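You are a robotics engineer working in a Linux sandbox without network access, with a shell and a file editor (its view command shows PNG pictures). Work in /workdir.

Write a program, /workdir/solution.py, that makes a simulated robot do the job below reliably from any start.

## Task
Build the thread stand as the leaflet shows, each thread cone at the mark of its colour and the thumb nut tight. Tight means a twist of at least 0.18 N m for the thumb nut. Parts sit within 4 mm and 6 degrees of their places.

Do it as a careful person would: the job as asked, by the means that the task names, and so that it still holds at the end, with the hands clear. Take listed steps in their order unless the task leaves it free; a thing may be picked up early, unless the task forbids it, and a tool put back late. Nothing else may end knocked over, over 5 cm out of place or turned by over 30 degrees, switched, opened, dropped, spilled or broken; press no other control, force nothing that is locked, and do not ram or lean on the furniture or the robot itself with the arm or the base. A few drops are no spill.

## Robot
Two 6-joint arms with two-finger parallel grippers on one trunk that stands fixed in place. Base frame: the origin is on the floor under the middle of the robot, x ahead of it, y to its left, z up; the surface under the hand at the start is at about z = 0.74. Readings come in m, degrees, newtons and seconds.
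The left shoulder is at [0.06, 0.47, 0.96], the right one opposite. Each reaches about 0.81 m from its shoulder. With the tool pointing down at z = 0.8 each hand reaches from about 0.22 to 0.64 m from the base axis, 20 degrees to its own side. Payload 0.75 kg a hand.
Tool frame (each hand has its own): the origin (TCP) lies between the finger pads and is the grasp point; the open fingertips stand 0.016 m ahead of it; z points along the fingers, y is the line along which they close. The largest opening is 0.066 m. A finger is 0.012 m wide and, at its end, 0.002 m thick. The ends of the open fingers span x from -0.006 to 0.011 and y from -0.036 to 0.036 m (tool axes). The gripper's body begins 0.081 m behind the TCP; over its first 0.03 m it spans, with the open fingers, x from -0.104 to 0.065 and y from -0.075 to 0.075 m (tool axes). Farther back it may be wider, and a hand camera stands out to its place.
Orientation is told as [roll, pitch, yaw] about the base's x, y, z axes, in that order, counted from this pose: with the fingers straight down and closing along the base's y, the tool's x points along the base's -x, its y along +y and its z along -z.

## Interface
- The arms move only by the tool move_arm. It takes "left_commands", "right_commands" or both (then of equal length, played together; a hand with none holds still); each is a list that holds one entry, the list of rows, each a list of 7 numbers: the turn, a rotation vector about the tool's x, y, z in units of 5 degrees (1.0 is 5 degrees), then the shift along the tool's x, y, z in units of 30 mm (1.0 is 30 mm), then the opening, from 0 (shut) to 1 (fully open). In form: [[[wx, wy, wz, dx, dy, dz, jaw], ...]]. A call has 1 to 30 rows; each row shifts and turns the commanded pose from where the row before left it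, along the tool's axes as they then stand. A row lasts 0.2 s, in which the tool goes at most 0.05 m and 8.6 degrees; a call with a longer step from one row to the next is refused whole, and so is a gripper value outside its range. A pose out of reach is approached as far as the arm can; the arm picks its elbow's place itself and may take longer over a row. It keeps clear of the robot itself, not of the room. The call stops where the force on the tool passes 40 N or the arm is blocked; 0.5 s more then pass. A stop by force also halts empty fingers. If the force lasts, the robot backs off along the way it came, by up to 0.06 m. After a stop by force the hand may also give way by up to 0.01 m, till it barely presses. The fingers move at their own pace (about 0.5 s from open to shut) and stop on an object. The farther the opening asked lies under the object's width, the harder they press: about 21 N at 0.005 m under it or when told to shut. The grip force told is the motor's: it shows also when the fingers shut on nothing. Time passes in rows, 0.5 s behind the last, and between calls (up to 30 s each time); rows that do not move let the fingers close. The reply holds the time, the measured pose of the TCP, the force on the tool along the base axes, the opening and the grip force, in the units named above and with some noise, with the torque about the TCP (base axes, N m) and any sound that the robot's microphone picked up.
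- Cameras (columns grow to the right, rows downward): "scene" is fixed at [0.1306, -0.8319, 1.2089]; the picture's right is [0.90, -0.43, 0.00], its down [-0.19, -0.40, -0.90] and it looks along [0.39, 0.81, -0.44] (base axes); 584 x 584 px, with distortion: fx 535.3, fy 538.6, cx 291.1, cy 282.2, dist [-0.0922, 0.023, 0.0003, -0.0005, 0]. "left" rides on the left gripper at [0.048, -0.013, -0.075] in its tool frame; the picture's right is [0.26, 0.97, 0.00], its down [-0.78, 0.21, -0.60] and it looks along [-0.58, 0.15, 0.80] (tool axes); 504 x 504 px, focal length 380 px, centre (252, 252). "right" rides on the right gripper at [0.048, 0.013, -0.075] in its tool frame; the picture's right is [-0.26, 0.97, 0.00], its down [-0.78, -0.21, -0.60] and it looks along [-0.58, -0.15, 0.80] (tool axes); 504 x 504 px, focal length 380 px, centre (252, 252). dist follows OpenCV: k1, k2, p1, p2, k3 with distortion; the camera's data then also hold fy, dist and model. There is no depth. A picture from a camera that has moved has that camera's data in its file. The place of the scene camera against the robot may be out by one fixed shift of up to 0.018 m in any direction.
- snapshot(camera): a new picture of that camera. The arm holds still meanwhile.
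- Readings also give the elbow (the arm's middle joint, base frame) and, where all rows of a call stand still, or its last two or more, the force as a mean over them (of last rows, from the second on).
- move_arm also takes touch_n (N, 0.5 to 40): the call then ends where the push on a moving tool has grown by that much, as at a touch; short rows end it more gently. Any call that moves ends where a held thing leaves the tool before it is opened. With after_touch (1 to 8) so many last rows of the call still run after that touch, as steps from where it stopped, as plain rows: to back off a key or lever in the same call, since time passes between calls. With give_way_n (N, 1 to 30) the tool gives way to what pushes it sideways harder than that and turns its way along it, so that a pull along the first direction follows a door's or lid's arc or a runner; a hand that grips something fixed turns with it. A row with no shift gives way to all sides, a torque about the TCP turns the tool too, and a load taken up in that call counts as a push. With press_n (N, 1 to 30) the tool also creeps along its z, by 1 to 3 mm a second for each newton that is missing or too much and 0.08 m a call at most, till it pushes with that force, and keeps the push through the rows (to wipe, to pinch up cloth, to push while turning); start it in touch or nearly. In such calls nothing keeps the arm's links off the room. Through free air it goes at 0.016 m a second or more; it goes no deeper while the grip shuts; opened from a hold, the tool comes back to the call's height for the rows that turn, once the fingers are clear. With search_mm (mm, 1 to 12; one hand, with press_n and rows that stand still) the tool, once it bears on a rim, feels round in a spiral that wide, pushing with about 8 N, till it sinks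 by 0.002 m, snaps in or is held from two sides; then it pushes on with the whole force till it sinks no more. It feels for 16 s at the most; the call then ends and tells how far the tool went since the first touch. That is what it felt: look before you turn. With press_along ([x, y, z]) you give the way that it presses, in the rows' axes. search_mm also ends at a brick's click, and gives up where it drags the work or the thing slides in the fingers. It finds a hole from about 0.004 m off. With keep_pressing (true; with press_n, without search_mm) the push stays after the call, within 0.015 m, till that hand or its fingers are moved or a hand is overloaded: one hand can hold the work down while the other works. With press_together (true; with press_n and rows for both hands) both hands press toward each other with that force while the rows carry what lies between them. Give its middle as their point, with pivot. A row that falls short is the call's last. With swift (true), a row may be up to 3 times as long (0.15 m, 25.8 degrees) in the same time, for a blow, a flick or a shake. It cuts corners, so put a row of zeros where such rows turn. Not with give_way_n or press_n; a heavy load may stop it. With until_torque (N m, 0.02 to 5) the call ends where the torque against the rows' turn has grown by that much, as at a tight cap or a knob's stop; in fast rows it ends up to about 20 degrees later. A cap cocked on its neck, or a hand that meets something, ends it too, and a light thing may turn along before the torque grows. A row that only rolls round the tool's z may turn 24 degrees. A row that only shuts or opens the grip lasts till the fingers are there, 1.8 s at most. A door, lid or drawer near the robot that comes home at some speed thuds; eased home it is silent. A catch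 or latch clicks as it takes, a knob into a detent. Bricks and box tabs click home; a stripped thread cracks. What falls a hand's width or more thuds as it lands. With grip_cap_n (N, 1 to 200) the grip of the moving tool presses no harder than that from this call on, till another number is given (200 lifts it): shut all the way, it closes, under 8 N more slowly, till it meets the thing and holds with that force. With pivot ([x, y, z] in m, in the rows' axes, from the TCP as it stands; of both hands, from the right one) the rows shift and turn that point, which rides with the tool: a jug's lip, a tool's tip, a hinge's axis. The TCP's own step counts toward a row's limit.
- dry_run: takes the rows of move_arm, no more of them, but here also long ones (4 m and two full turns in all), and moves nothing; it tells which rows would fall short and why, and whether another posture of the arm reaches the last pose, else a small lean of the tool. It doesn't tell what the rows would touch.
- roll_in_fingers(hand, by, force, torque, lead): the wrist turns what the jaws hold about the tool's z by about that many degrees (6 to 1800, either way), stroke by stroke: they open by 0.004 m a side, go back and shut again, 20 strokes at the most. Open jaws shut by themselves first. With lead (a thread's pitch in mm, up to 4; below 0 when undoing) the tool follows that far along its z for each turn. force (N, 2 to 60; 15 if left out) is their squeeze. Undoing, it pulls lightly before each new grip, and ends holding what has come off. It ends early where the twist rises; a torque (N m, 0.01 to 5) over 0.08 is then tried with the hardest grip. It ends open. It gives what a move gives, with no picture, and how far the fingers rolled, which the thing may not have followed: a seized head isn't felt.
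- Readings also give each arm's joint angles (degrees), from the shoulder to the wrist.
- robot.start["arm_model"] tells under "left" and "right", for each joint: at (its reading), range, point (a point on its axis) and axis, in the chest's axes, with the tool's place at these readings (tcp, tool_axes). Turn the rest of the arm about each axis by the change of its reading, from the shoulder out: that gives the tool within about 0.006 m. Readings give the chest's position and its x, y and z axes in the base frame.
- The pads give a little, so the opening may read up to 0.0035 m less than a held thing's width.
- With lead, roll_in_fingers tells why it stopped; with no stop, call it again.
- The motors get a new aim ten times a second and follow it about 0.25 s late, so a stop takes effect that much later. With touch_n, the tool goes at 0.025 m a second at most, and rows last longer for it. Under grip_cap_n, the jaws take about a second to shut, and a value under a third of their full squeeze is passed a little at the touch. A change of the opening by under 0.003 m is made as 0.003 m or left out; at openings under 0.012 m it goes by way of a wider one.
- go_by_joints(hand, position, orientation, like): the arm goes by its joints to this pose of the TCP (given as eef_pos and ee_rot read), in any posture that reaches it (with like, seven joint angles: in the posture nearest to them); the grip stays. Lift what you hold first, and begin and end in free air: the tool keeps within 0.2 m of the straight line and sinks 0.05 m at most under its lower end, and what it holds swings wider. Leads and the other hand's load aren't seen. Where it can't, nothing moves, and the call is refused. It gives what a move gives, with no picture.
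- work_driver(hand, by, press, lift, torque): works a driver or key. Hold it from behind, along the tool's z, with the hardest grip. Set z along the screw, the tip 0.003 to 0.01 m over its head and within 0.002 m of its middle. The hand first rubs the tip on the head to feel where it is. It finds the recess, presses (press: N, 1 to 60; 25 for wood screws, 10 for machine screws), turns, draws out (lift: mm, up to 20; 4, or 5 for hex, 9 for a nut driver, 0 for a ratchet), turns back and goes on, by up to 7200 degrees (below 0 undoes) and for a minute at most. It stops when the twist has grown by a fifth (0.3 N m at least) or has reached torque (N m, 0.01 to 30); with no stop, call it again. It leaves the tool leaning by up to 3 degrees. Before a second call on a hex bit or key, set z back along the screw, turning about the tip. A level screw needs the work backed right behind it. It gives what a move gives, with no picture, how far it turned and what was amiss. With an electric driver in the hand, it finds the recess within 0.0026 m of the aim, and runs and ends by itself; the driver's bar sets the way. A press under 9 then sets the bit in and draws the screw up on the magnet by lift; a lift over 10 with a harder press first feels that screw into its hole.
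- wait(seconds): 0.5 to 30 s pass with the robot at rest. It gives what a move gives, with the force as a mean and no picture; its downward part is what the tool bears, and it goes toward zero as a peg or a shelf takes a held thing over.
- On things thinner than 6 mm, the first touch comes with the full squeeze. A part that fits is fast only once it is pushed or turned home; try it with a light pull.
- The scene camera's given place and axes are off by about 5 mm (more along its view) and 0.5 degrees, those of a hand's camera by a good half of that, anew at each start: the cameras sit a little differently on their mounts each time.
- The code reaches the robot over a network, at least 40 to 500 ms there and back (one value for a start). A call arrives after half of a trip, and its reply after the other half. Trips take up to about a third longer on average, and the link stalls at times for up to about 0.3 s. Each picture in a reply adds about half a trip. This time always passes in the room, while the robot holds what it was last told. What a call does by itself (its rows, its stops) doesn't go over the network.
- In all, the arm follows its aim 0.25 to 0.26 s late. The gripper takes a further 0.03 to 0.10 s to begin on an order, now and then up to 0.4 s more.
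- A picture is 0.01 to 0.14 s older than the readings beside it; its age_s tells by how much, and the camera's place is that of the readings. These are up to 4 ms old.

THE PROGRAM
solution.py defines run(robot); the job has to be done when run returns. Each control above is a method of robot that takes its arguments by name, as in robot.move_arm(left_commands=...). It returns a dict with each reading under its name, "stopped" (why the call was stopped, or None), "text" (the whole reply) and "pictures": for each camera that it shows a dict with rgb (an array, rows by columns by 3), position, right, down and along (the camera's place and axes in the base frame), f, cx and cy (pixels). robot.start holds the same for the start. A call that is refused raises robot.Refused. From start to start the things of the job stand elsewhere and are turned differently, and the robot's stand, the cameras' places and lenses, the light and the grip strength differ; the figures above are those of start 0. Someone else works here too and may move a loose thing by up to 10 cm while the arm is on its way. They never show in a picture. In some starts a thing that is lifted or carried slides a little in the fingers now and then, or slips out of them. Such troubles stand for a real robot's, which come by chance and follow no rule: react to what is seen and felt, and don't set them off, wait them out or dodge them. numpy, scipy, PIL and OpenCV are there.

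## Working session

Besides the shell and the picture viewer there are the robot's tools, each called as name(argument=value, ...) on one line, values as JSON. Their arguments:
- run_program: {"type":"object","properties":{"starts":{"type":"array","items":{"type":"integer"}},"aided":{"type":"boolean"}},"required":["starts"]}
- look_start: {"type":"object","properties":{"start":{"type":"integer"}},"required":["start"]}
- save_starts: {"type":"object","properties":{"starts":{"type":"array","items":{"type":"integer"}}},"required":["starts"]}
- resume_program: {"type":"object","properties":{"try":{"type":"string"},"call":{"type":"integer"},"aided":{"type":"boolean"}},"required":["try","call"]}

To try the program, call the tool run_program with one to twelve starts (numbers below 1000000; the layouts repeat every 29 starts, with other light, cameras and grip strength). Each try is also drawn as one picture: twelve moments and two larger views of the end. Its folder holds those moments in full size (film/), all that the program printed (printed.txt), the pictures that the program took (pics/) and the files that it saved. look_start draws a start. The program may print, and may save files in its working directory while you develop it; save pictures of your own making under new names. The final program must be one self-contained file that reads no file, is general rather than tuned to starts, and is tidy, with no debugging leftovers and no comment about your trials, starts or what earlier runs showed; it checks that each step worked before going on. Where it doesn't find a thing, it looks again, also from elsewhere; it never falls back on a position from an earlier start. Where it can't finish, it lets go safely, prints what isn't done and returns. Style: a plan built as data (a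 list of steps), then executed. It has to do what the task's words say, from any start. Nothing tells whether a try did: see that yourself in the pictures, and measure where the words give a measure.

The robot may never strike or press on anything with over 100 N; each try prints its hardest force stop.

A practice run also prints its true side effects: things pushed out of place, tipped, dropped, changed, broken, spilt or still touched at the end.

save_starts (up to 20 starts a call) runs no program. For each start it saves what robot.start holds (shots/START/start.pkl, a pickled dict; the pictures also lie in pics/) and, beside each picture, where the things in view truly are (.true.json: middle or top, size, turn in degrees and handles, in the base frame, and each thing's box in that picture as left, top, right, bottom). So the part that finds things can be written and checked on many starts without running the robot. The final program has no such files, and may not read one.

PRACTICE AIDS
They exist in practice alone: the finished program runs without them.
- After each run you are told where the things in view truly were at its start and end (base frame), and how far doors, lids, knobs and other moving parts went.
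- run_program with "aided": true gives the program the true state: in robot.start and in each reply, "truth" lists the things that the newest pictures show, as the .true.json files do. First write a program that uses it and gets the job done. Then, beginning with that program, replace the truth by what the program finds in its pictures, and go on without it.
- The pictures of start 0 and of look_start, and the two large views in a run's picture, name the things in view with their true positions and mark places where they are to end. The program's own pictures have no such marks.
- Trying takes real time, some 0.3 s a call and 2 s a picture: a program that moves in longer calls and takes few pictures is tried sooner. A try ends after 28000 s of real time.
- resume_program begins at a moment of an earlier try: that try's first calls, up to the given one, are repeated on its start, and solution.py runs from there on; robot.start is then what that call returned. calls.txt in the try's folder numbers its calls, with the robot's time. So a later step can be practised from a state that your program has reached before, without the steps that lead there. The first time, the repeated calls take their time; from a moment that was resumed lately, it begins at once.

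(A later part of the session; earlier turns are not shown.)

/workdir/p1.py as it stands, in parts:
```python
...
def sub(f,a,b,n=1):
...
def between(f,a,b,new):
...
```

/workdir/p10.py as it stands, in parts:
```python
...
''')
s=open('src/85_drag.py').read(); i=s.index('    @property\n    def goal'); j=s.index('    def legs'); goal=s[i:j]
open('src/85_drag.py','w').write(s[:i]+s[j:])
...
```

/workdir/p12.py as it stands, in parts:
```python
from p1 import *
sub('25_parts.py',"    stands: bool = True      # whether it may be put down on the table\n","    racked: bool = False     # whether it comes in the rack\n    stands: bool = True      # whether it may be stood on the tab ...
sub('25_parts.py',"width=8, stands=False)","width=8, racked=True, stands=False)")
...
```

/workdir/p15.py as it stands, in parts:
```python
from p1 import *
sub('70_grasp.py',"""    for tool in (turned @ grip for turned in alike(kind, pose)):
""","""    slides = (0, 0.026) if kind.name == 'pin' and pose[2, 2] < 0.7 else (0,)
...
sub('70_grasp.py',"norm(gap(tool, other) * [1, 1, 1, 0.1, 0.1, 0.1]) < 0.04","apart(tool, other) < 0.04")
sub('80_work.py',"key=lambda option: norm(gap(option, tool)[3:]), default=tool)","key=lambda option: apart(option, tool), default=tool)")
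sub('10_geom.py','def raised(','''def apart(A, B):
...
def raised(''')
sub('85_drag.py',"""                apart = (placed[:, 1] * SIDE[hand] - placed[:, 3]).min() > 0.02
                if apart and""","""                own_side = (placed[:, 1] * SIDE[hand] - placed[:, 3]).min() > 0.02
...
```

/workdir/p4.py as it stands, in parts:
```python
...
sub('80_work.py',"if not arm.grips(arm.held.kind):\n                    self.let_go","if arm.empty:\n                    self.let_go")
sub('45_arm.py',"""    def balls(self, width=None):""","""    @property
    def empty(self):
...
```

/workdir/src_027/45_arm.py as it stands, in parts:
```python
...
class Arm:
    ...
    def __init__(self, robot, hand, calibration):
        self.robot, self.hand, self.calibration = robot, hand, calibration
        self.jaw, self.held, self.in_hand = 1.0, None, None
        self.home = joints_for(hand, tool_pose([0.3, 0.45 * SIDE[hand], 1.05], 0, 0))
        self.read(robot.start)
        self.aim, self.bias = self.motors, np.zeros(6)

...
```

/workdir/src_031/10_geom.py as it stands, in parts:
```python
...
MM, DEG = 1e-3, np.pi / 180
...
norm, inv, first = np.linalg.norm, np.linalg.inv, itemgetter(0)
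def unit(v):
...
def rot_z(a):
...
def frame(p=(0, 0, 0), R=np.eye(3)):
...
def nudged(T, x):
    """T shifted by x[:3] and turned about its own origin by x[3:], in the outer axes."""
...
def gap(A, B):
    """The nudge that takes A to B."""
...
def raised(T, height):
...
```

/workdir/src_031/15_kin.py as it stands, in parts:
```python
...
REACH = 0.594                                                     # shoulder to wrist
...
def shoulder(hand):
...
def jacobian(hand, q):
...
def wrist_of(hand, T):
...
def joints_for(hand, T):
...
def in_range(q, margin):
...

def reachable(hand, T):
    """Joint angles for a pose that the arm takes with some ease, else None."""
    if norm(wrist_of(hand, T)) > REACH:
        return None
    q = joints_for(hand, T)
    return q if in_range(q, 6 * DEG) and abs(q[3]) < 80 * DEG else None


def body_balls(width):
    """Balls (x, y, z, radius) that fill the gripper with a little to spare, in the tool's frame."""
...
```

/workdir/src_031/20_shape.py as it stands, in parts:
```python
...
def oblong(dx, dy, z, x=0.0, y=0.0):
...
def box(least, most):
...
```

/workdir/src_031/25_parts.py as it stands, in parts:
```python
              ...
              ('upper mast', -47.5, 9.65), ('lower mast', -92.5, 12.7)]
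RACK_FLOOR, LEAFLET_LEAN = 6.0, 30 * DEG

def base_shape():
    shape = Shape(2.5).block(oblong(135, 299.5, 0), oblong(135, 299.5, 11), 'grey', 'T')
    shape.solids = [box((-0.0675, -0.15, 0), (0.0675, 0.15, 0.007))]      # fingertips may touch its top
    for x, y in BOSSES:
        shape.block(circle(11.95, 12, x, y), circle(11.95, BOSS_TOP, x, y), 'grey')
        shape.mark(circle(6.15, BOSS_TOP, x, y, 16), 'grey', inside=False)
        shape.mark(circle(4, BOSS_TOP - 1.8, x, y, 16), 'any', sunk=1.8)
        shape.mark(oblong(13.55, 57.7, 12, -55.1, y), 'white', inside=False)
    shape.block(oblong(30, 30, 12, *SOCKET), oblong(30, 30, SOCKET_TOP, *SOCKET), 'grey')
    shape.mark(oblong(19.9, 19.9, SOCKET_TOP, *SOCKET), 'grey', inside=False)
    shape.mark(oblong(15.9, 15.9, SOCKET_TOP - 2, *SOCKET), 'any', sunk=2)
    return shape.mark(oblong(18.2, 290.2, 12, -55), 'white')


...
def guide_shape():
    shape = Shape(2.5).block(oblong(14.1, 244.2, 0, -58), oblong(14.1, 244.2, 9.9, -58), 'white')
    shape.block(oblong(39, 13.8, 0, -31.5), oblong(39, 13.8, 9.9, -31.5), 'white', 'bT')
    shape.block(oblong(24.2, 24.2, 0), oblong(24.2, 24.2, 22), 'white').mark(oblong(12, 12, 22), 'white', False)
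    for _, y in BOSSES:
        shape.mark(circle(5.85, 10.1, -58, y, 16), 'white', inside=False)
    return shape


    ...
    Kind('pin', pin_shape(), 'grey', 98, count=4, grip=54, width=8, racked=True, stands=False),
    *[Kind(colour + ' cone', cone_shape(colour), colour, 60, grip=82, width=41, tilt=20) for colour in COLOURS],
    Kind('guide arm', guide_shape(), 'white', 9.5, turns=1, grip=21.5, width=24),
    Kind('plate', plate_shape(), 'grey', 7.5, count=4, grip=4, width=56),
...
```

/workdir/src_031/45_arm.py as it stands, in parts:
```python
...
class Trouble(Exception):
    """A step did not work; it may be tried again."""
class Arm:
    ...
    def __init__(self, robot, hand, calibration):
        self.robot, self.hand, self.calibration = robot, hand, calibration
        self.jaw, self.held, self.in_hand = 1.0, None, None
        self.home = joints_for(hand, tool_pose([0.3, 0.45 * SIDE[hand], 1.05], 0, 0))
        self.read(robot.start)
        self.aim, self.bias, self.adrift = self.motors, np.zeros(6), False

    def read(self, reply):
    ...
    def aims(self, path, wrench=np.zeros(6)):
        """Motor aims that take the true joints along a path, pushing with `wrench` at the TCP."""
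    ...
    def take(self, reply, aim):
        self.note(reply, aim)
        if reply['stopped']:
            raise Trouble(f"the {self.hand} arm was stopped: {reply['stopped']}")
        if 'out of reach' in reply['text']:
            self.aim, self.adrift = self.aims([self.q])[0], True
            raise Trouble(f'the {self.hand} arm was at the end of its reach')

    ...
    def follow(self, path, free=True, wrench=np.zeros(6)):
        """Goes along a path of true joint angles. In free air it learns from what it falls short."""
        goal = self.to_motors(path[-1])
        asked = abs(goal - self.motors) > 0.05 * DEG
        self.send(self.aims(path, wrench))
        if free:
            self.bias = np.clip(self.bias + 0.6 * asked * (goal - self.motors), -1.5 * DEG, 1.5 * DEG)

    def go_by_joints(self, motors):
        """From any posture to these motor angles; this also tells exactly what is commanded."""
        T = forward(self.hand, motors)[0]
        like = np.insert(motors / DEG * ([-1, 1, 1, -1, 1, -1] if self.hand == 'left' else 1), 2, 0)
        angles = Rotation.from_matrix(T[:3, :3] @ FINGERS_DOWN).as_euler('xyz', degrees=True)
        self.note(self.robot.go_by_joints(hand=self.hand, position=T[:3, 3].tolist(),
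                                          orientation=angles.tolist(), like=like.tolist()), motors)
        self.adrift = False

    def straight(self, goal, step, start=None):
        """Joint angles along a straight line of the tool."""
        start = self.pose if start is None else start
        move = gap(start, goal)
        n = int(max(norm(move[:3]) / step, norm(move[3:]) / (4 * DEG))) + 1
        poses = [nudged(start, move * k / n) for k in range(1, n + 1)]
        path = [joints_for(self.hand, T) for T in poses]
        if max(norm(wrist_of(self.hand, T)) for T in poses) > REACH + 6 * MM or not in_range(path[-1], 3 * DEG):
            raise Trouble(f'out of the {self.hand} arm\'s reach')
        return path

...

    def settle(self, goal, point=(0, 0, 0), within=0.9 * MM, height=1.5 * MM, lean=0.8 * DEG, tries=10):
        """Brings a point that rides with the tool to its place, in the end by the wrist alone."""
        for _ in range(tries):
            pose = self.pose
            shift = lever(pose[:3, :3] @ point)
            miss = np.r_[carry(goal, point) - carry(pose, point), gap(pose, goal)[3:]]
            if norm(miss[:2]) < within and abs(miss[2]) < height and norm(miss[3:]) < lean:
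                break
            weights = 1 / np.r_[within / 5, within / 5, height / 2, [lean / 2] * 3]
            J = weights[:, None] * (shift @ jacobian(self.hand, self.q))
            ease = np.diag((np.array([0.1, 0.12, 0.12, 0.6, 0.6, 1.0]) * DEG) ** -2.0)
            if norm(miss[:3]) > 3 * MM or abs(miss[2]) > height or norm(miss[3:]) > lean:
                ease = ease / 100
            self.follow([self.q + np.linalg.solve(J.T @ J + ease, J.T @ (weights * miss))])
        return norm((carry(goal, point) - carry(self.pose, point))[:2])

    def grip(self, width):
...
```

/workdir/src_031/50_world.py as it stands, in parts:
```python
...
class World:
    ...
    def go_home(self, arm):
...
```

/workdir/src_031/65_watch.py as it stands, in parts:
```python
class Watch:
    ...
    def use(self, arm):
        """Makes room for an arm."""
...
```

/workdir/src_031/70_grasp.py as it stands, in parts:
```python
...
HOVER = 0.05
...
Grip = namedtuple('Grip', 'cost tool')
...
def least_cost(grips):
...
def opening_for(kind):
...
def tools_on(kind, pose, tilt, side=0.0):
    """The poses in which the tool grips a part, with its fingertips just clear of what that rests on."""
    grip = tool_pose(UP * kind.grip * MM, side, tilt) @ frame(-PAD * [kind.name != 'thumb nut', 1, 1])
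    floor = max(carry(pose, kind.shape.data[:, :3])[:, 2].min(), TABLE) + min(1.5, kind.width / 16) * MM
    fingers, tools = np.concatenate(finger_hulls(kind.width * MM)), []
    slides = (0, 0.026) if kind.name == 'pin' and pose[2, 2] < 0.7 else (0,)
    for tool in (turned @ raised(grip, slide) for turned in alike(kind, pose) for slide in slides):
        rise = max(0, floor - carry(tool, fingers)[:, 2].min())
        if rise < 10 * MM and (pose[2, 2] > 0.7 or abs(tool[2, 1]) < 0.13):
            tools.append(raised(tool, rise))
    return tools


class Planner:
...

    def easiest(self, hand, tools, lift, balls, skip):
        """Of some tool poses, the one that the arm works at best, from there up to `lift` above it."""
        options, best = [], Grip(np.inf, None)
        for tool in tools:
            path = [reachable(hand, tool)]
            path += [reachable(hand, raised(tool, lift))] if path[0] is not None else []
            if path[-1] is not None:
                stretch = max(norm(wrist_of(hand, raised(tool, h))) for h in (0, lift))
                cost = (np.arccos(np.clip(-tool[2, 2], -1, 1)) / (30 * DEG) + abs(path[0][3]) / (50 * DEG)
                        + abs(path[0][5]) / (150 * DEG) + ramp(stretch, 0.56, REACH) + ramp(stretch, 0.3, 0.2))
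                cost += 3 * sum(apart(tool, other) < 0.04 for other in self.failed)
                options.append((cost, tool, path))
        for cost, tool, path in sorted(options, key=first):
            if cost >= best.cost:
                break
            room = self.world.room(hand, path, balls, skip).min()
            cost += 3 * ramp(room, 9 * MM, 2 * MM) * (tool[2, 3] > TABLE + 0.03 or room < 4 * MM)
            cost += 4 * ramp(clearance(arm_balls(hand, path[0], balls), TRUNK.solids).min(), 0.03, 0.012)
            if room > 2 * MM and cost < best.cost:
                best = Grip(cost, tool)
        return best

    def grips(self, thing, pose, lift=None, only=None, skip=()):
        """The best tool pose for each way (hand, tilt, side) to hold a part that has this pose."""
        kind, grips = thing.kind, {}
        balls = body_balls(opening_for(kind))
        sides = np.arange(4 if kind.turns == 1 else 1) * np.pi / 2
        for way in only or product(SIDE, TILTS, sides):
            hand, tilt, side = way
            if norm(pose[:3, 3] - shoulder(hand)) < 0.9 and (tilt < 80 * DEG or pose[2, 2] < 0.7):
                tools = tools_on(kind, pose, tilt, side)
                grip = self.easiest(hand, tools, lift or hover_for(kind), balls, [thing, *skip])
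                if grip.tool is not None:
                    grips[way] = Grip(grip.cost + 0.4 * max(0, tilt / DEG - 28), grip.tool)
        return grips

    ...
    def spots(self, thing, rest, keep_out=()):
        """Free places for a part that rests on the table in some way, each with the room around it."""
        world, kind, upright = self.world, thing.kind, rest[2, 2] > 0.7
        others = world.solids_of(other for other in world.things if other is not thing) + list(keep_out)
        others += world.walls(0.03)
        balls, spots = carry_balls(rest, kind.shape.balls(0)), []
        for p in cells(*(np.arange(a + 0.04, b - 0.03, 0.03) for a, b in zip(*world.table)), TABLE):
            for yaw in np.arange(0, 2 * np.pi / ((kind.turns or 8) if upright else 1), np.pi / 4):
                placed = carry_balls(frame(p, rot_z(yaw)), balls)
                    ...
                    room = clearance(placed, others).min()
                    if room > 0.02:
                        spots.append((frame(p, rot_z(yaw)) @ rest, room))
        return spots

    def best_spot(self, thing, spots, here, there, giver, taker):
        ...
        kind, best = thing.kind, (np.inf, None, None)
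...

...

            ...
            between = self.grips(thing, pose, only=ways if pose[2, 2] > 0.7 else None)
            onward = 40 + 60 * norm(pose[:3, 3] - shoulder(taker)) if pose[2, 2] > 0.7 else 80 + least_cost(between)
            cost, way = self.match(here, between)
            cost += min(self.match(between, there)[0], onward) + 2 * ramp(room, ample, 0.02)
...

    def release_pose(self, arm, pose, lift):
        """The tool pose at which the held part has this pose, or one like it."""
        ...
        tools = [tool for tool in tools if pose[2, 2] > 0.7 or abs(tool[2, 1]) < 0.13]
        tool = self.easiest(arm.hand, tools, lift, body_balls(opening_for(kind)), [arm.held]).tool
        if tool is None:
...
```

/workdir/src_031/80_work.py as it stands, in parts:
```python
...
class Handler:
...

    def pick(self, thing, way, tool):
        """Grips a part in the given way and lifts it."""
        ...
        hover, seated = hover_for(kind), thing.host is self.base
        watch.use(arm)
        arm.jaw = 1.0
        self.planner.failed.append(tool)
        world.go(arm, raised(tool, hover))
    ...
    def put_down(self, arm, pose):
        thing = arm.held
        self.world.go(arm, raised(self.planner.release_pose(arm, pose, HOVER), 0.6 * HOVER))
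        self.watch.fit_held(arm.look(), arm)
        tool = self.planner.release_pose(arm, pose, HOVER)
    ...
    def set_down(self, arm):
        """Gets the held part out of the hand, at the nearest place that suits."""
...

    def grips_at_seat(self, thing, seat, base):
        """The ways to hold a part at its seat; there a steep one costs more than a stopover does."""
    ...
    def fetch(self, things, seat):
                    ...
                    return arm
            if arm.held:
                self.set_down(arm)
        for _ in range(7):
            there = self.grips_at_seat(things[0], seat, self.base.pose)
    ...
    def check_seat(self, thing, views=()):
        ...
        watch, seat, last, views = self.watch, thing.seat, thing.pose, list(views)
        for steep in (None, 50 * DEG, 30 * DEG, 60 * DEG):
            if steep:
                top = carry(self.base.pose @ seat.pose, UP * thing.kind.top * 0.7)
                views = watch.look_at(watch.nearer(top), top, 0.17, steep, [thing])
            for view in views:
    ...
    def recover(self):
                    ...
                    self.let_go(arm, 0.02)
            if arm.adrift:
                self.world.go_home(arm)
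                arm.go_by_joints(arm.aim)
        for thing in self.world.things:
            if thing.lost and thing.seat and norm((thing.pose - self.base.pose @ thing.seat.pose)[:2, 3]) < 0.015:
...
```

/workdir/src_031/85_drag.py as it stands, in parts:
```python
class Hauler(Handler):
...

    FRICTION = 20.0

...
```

```bash
cd /workdir && cat > p16.py <<'E'
from p1 import *
# ---- arm: resync, bias, easing
sub('45_arm.py',"self.aim, self.bias, self.adrift = self.motors, np.zeros(6), False","self.aim, self.bias = self.motors, np.zeros(6)")
sub('45_arm.py',"""            self.aim, self.adrift = self.aims([self.q])[0], True
""","""            self.aim = self.aims([self.q])[0]
            self.renew()
""")
sub('45_arm.py',"""            self.bias = np.clip(self.bias + 0.6 * asked * (goal - self.motors), -1.5 * DEG, 1.5 * DEG)
""","""            self.bias = np.clip(self.bias + 0.6 * asked * (goal - self.motors), -4 * DEG, 4 * DEG)
            self.bias /= max(1, norm(jacobian(self.hand, goal) @ self.bias * [1, 1, 1, 0.2, 0.2, 0.2]) / 0.018)
""")
sub('45_arm.py',"""        self.adrift = False

""","""
    def renew(self):
        \"\"\"Commands the present aim outright: over many rows the commanded pose creeps away from it.\"\"\"
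        self.bias = np.clip(self.bias, -0.7 * DEG, 0.7 * DEG)
        with suppress(self.robot.Refused):
            self.go_by_joints(self.aim)

""")
between('45_arm.py',"    def straight(","    def settle(",'''    def eased(self, pose):
        """Joint angles for a pose. If it is a little too far off, the tool leans about its fingers."""
        for _ in range(25):
            wrist, q = wrist_of(self.hand, pose), joints_for(self.hand, pose)
            if norm(wrist) < REACH + 6 * MM and in_range(q, DEG):
                return q
            pose = nudged(pose, np.r_[0, 0, 0, unit(np.cross(pose[:3, 2], wrist)) * 0.4 * DEG])
        raise Trouble(f"out of the {self.hand} arm's reach")

    def line(self, goal, step=10 * MM, **options):
        """Takes the tool along a straight line."""
        start, move = self.pose, gap(self.pose, goal)
        n = int(max(norm(move[:3]) / step, norm(move[3:]) / (4 * DEG))) + 1
        self.follow([self.eased(nudged(start, move * k / n)) for k in range(1, n + 1)], **options)

''')
sub('15_kin.py','''def reachable(hand, T):
    """Joint angles for a pose that the arm takes with some ease, else None."""
    if norm(wrist_of(hand, T)) > REACH:
        return None
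    q = joints_for(hand, T)
    return q if in_range(q, 6 * DEG) and abs(q[3]) < 80 * DEG else None
''','''def reachable(hand, T, slack=0):
    """Joint angles for a pose that the arm takes with some ease (or, with a slack of 1, just takes), else None."""
    if norm(wrist_of(hand, T)) > REACH + 6 * MM * slack:
        return None
    q = joints_for(hand, T)
    return q if in_range(q, (6 - 3 * slack) * DEG) and abs(q[3]) < (80 + 10 * slack) * DEG else None
''')
# ---- planner
sub('70_grasp.py',"def easiest(self, hand, tools, lift, balls, skip):","def easiest(self, hand, tools, lift, balls, skip, slack=0):")
sub('70_grasp.py',"""            path = [reachable(hand, tool)]
            path += [reachable(hand, raised(tool, lift))] if path[0] is not None else []
""","""            path = [reachable(hand, tool, slack)]
            path += [reachable(hand, raised(tool, lift), 2 * slack)] if path[0] is not None else []
""")
sub('70_grasp.py',"if room > 2 * MM and cost < best.cost:","if room > (2 - 4 * slack) * MM and cost < best.cost:")
sub('70_grasp.py',"body_balls(opening_for(kind)), [arm.held]).tool","body_balls(opening_for(kind)), [arm.held], slack).tool")
sub('70_grasp.py',"def release_pose(self, arm, pose, lift):","def release_pose(self, arm, pose, lift, slack=1):")
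sub('80_work.py',"""                self.planner.release_pose(arm, pose, HOVER)
                return""","""                self.planner.release_pose(arm, pose, HOVER, slack=0)
                return""")
sub('70_grasp.py',"""    fingers, tools = np.concatenate""","""    floor += GUIDE_BAR * MM * abs(np.sin(side))
    fingers, tools = np.concatenate""")
sub('70_grasp.py','''    """The poses in which the tool grips a part, with its fingertips just clear of what that rests on."""''',
'''    """The poses in which the tool grips a part, with its fingertips just clear of what that rests on.

    Only the guide arm is gripped from several sides; from two of them a finger stands over its stem.
    """''')
sub('70_grasp.py',"Grip(grip.cost + 0.4 * max(0, tilt / DEG - 28), grip.tool)","Grip(grip.cost + 0.4 * max(0, tilt / DEG - 28) + 4 * abs(np.sin(side)), grip.tool)")
sub('25_parts.py',"RACK_FLOOR, LEAFLET_LEAN = 6.0, 30 * DEG","RACK_FLOOR, GUIDE_BAR, LEAFLET_LEAN = 6.0, 9.9, 30 * DEG")
sub('25_parts.py',"oblong(14.1, 244.2, 9.9, -58)","oblong(14.1, 244.2, GUIDE_BAR, -58)")
sub('25_parts.py',"oblong(39, 13.8, 9.9, -31.5)","oblong(39, 13.8, GUIDE_BAR, -31.5)")
sub('25_parts.py',"turns=1, grip=21.5, width=24","turns=1, grip=11.5, width=24")
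sub('25_parts.py',"grip=82, width=41","grip=70, width=43")
sub('25_parts.py',"box((-0.0675, -0.15, 0), (0.0675, 0.15, 0.007))","box((-0.0675, -0.15, -0.02), (0.0675, 0.15, 0.007))")
sub('70_grasp.py',"""                    if room > 0.02:
                        spots.append((frame(p, rot_z(yaw)) @ rest, room))""","""                    if room > (0.012 if kind.turns == 1 else 0.02):
                        spots.append((frame(p, rot_z(yaw)) @ rest, min(room, *(p[:2] - world.table[0] - 0.03))))""")
sub('70_grasp.py',"""            onward = 40 + 60 * norm(pose[:3, 3] - shoulder(taker)) if pose[2, 2] > 0.7 else 80 + least_cost(between)
""","""            far, before = (norm(place - shoulder(taker)) for place in (pose[:3, 3], thing.place))
            onward = 40 + 60 * far if pose[2, 2] > 0.7 else 80 + least_cost(between)
            if kind.turns == 1 and far > max(before - 0.02, 0.68):
                onward = np.inf
""")
# ---- handler
sub('80_work.py','''    def pick(self, thing, way, tool):''','''    def ready(self, arm):
        """Prepares an empty hand for fine work."""
        self.watch.use(arm)
        arm.renew()
        arm.jaw = 1.0

    def pick(self, thing, way, tool):''')
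sub('80_work.py',"""        watch.use(arm)
        arm.jaw = 1.0
        self.planner.failed""","""        self.ready(arm)
        self.planner.failed""")
sub('80_work.py','''    def grips_at_seat(''','''    def empty_hands(self):
        for arm in self.arms.values():
            if arm.held:
                self.set_down(arm)

    def grips_at_seat(''')
sub('80_work.py',"""            if arm.held:
                self.set_down(arm)
        for _ in range(7):""","""        self.empty_hands()
        for _ in range(7):""")
sub('80_work.py',"""            if arm.adrift:
                self.world.go_home(arm)
                arm.go_by_joints(arm.aim)
""","")
sub('80_work.py',"""        for steep in (None, 50 * DEG, 30 * DEG, 60 * DEG):""","""        stack = [other for other in self.world.things if other.seat and other.seat[:2] == seat[:2]]
        for steep in (None, 50 * DEG, 30 * DEG, 60 * DEG):""")
sub('80_work.py',"top, 0.17, steep, [thing])","top, 0.17, steep, stack)")
# ---- drag
sub('85_drag.py',"FRICTION = 20.0","FRICTION = 16.5") if 'FRICTION = 20' in open('src/85_drag.py').read() else sub('80_work.py',"FRICTION = 20.0","FRICTION = 16.5")
E
python p16.py; head -12 src/85_drag.py; tail -8 src/80_work.py
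```

```text
class Hauler(Handler):
    """Slides the base, with both hands, to within the reach of both arms."""

    FRICTION = 16.5

    def legs(self):
        """The ways that are left to go: toward the robot, and then sideways."""
        start, x = levelled(self.base.pose), self.goal[0, 3]
        corners = [start, frame([x, start[1, 3], TABLE]), self.goal]
        if abs(start[0, 3] - x) < 0.012 and abs(yaw_of(start)) < 8 * DEG:
                arm.grip(0)
                if arm.empty:
                    self.let_go(arm, 0.02)
        for thing in self.world.things:
            if thing.lost and thing.seat and norm((thing.pose - self.base.pose @ thing.seat.pose)[:2, 3]) < 0.015:
                self.check_seat(thing)
            if thing.lost:
                self.watch.search(thing)
```

```bash
cd /workdir; ls; wc -l src/*.py
```

```text
a.txt
an3.py
b.txt
ba0.py
dev.py
e1.py
e10.py
e11.py
e12.py
e13.py
e14.py
e15.py
e16.py
e17.py
e18.py
e19.py
e2.py
e20.py
e21.py
e3.py
e4.py
e5.py
e6.py
e7.py
e8.py
e9.py
ev.sh
fing.py
fn.sh
full.py
kin.py
lg.sh
mem.log
mk.py
mock.py
mont.py
p1.py
p10.py
p11.py
p12.py
p13.py
p14.py
p15.py
p16.py
p2.py
p3.py
p4.py
p5.py
p6.py
p7.py
p8.py
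p9.py
pics
rec.py
runs
shots
solution.py
src
src_027
src_031
start0
stats.py
t1.py
t10.py
t11.py
t12.py
t13.py
t14.py
t15.py
t16.py
t17.py
t18.py
t19.py
t2.py
t20.py
t21.py
t22.py
t23.py
t24.py
t25.py
t26.py
t27.py
t28.py
t29.py
t3.py
t30.py
t31.py
t32.py
t33.py
t34.py
t35.py
t36.py
t37.py
t38.py
t39.py
t4.py
t40.py
t41.py
t42.py
t43.py
t44.py
t5.py
t6.py
t7.py
t8.py
t9.py
top.py
v
w0.pkl
w13.pkl
w20.pkl
w27.pkl
xlib.py
   110 src/10_geom.py
   131 src/15_kin.py
   127 src/20_shape.py
   139 src/25_parts.py
   227 src/30_view.py
   117 src/40_calib.py
   178 src/45_arm.py
   151 src/50_world.py
   174 src/60_find.py
   264 src/65_watch.py
   169 src/70_grasp.py
   207 src/80_work.py
   132 src/85_drag.py
   183 src/87_fit.py
    72 src/90_plan.py
  2381 total
```

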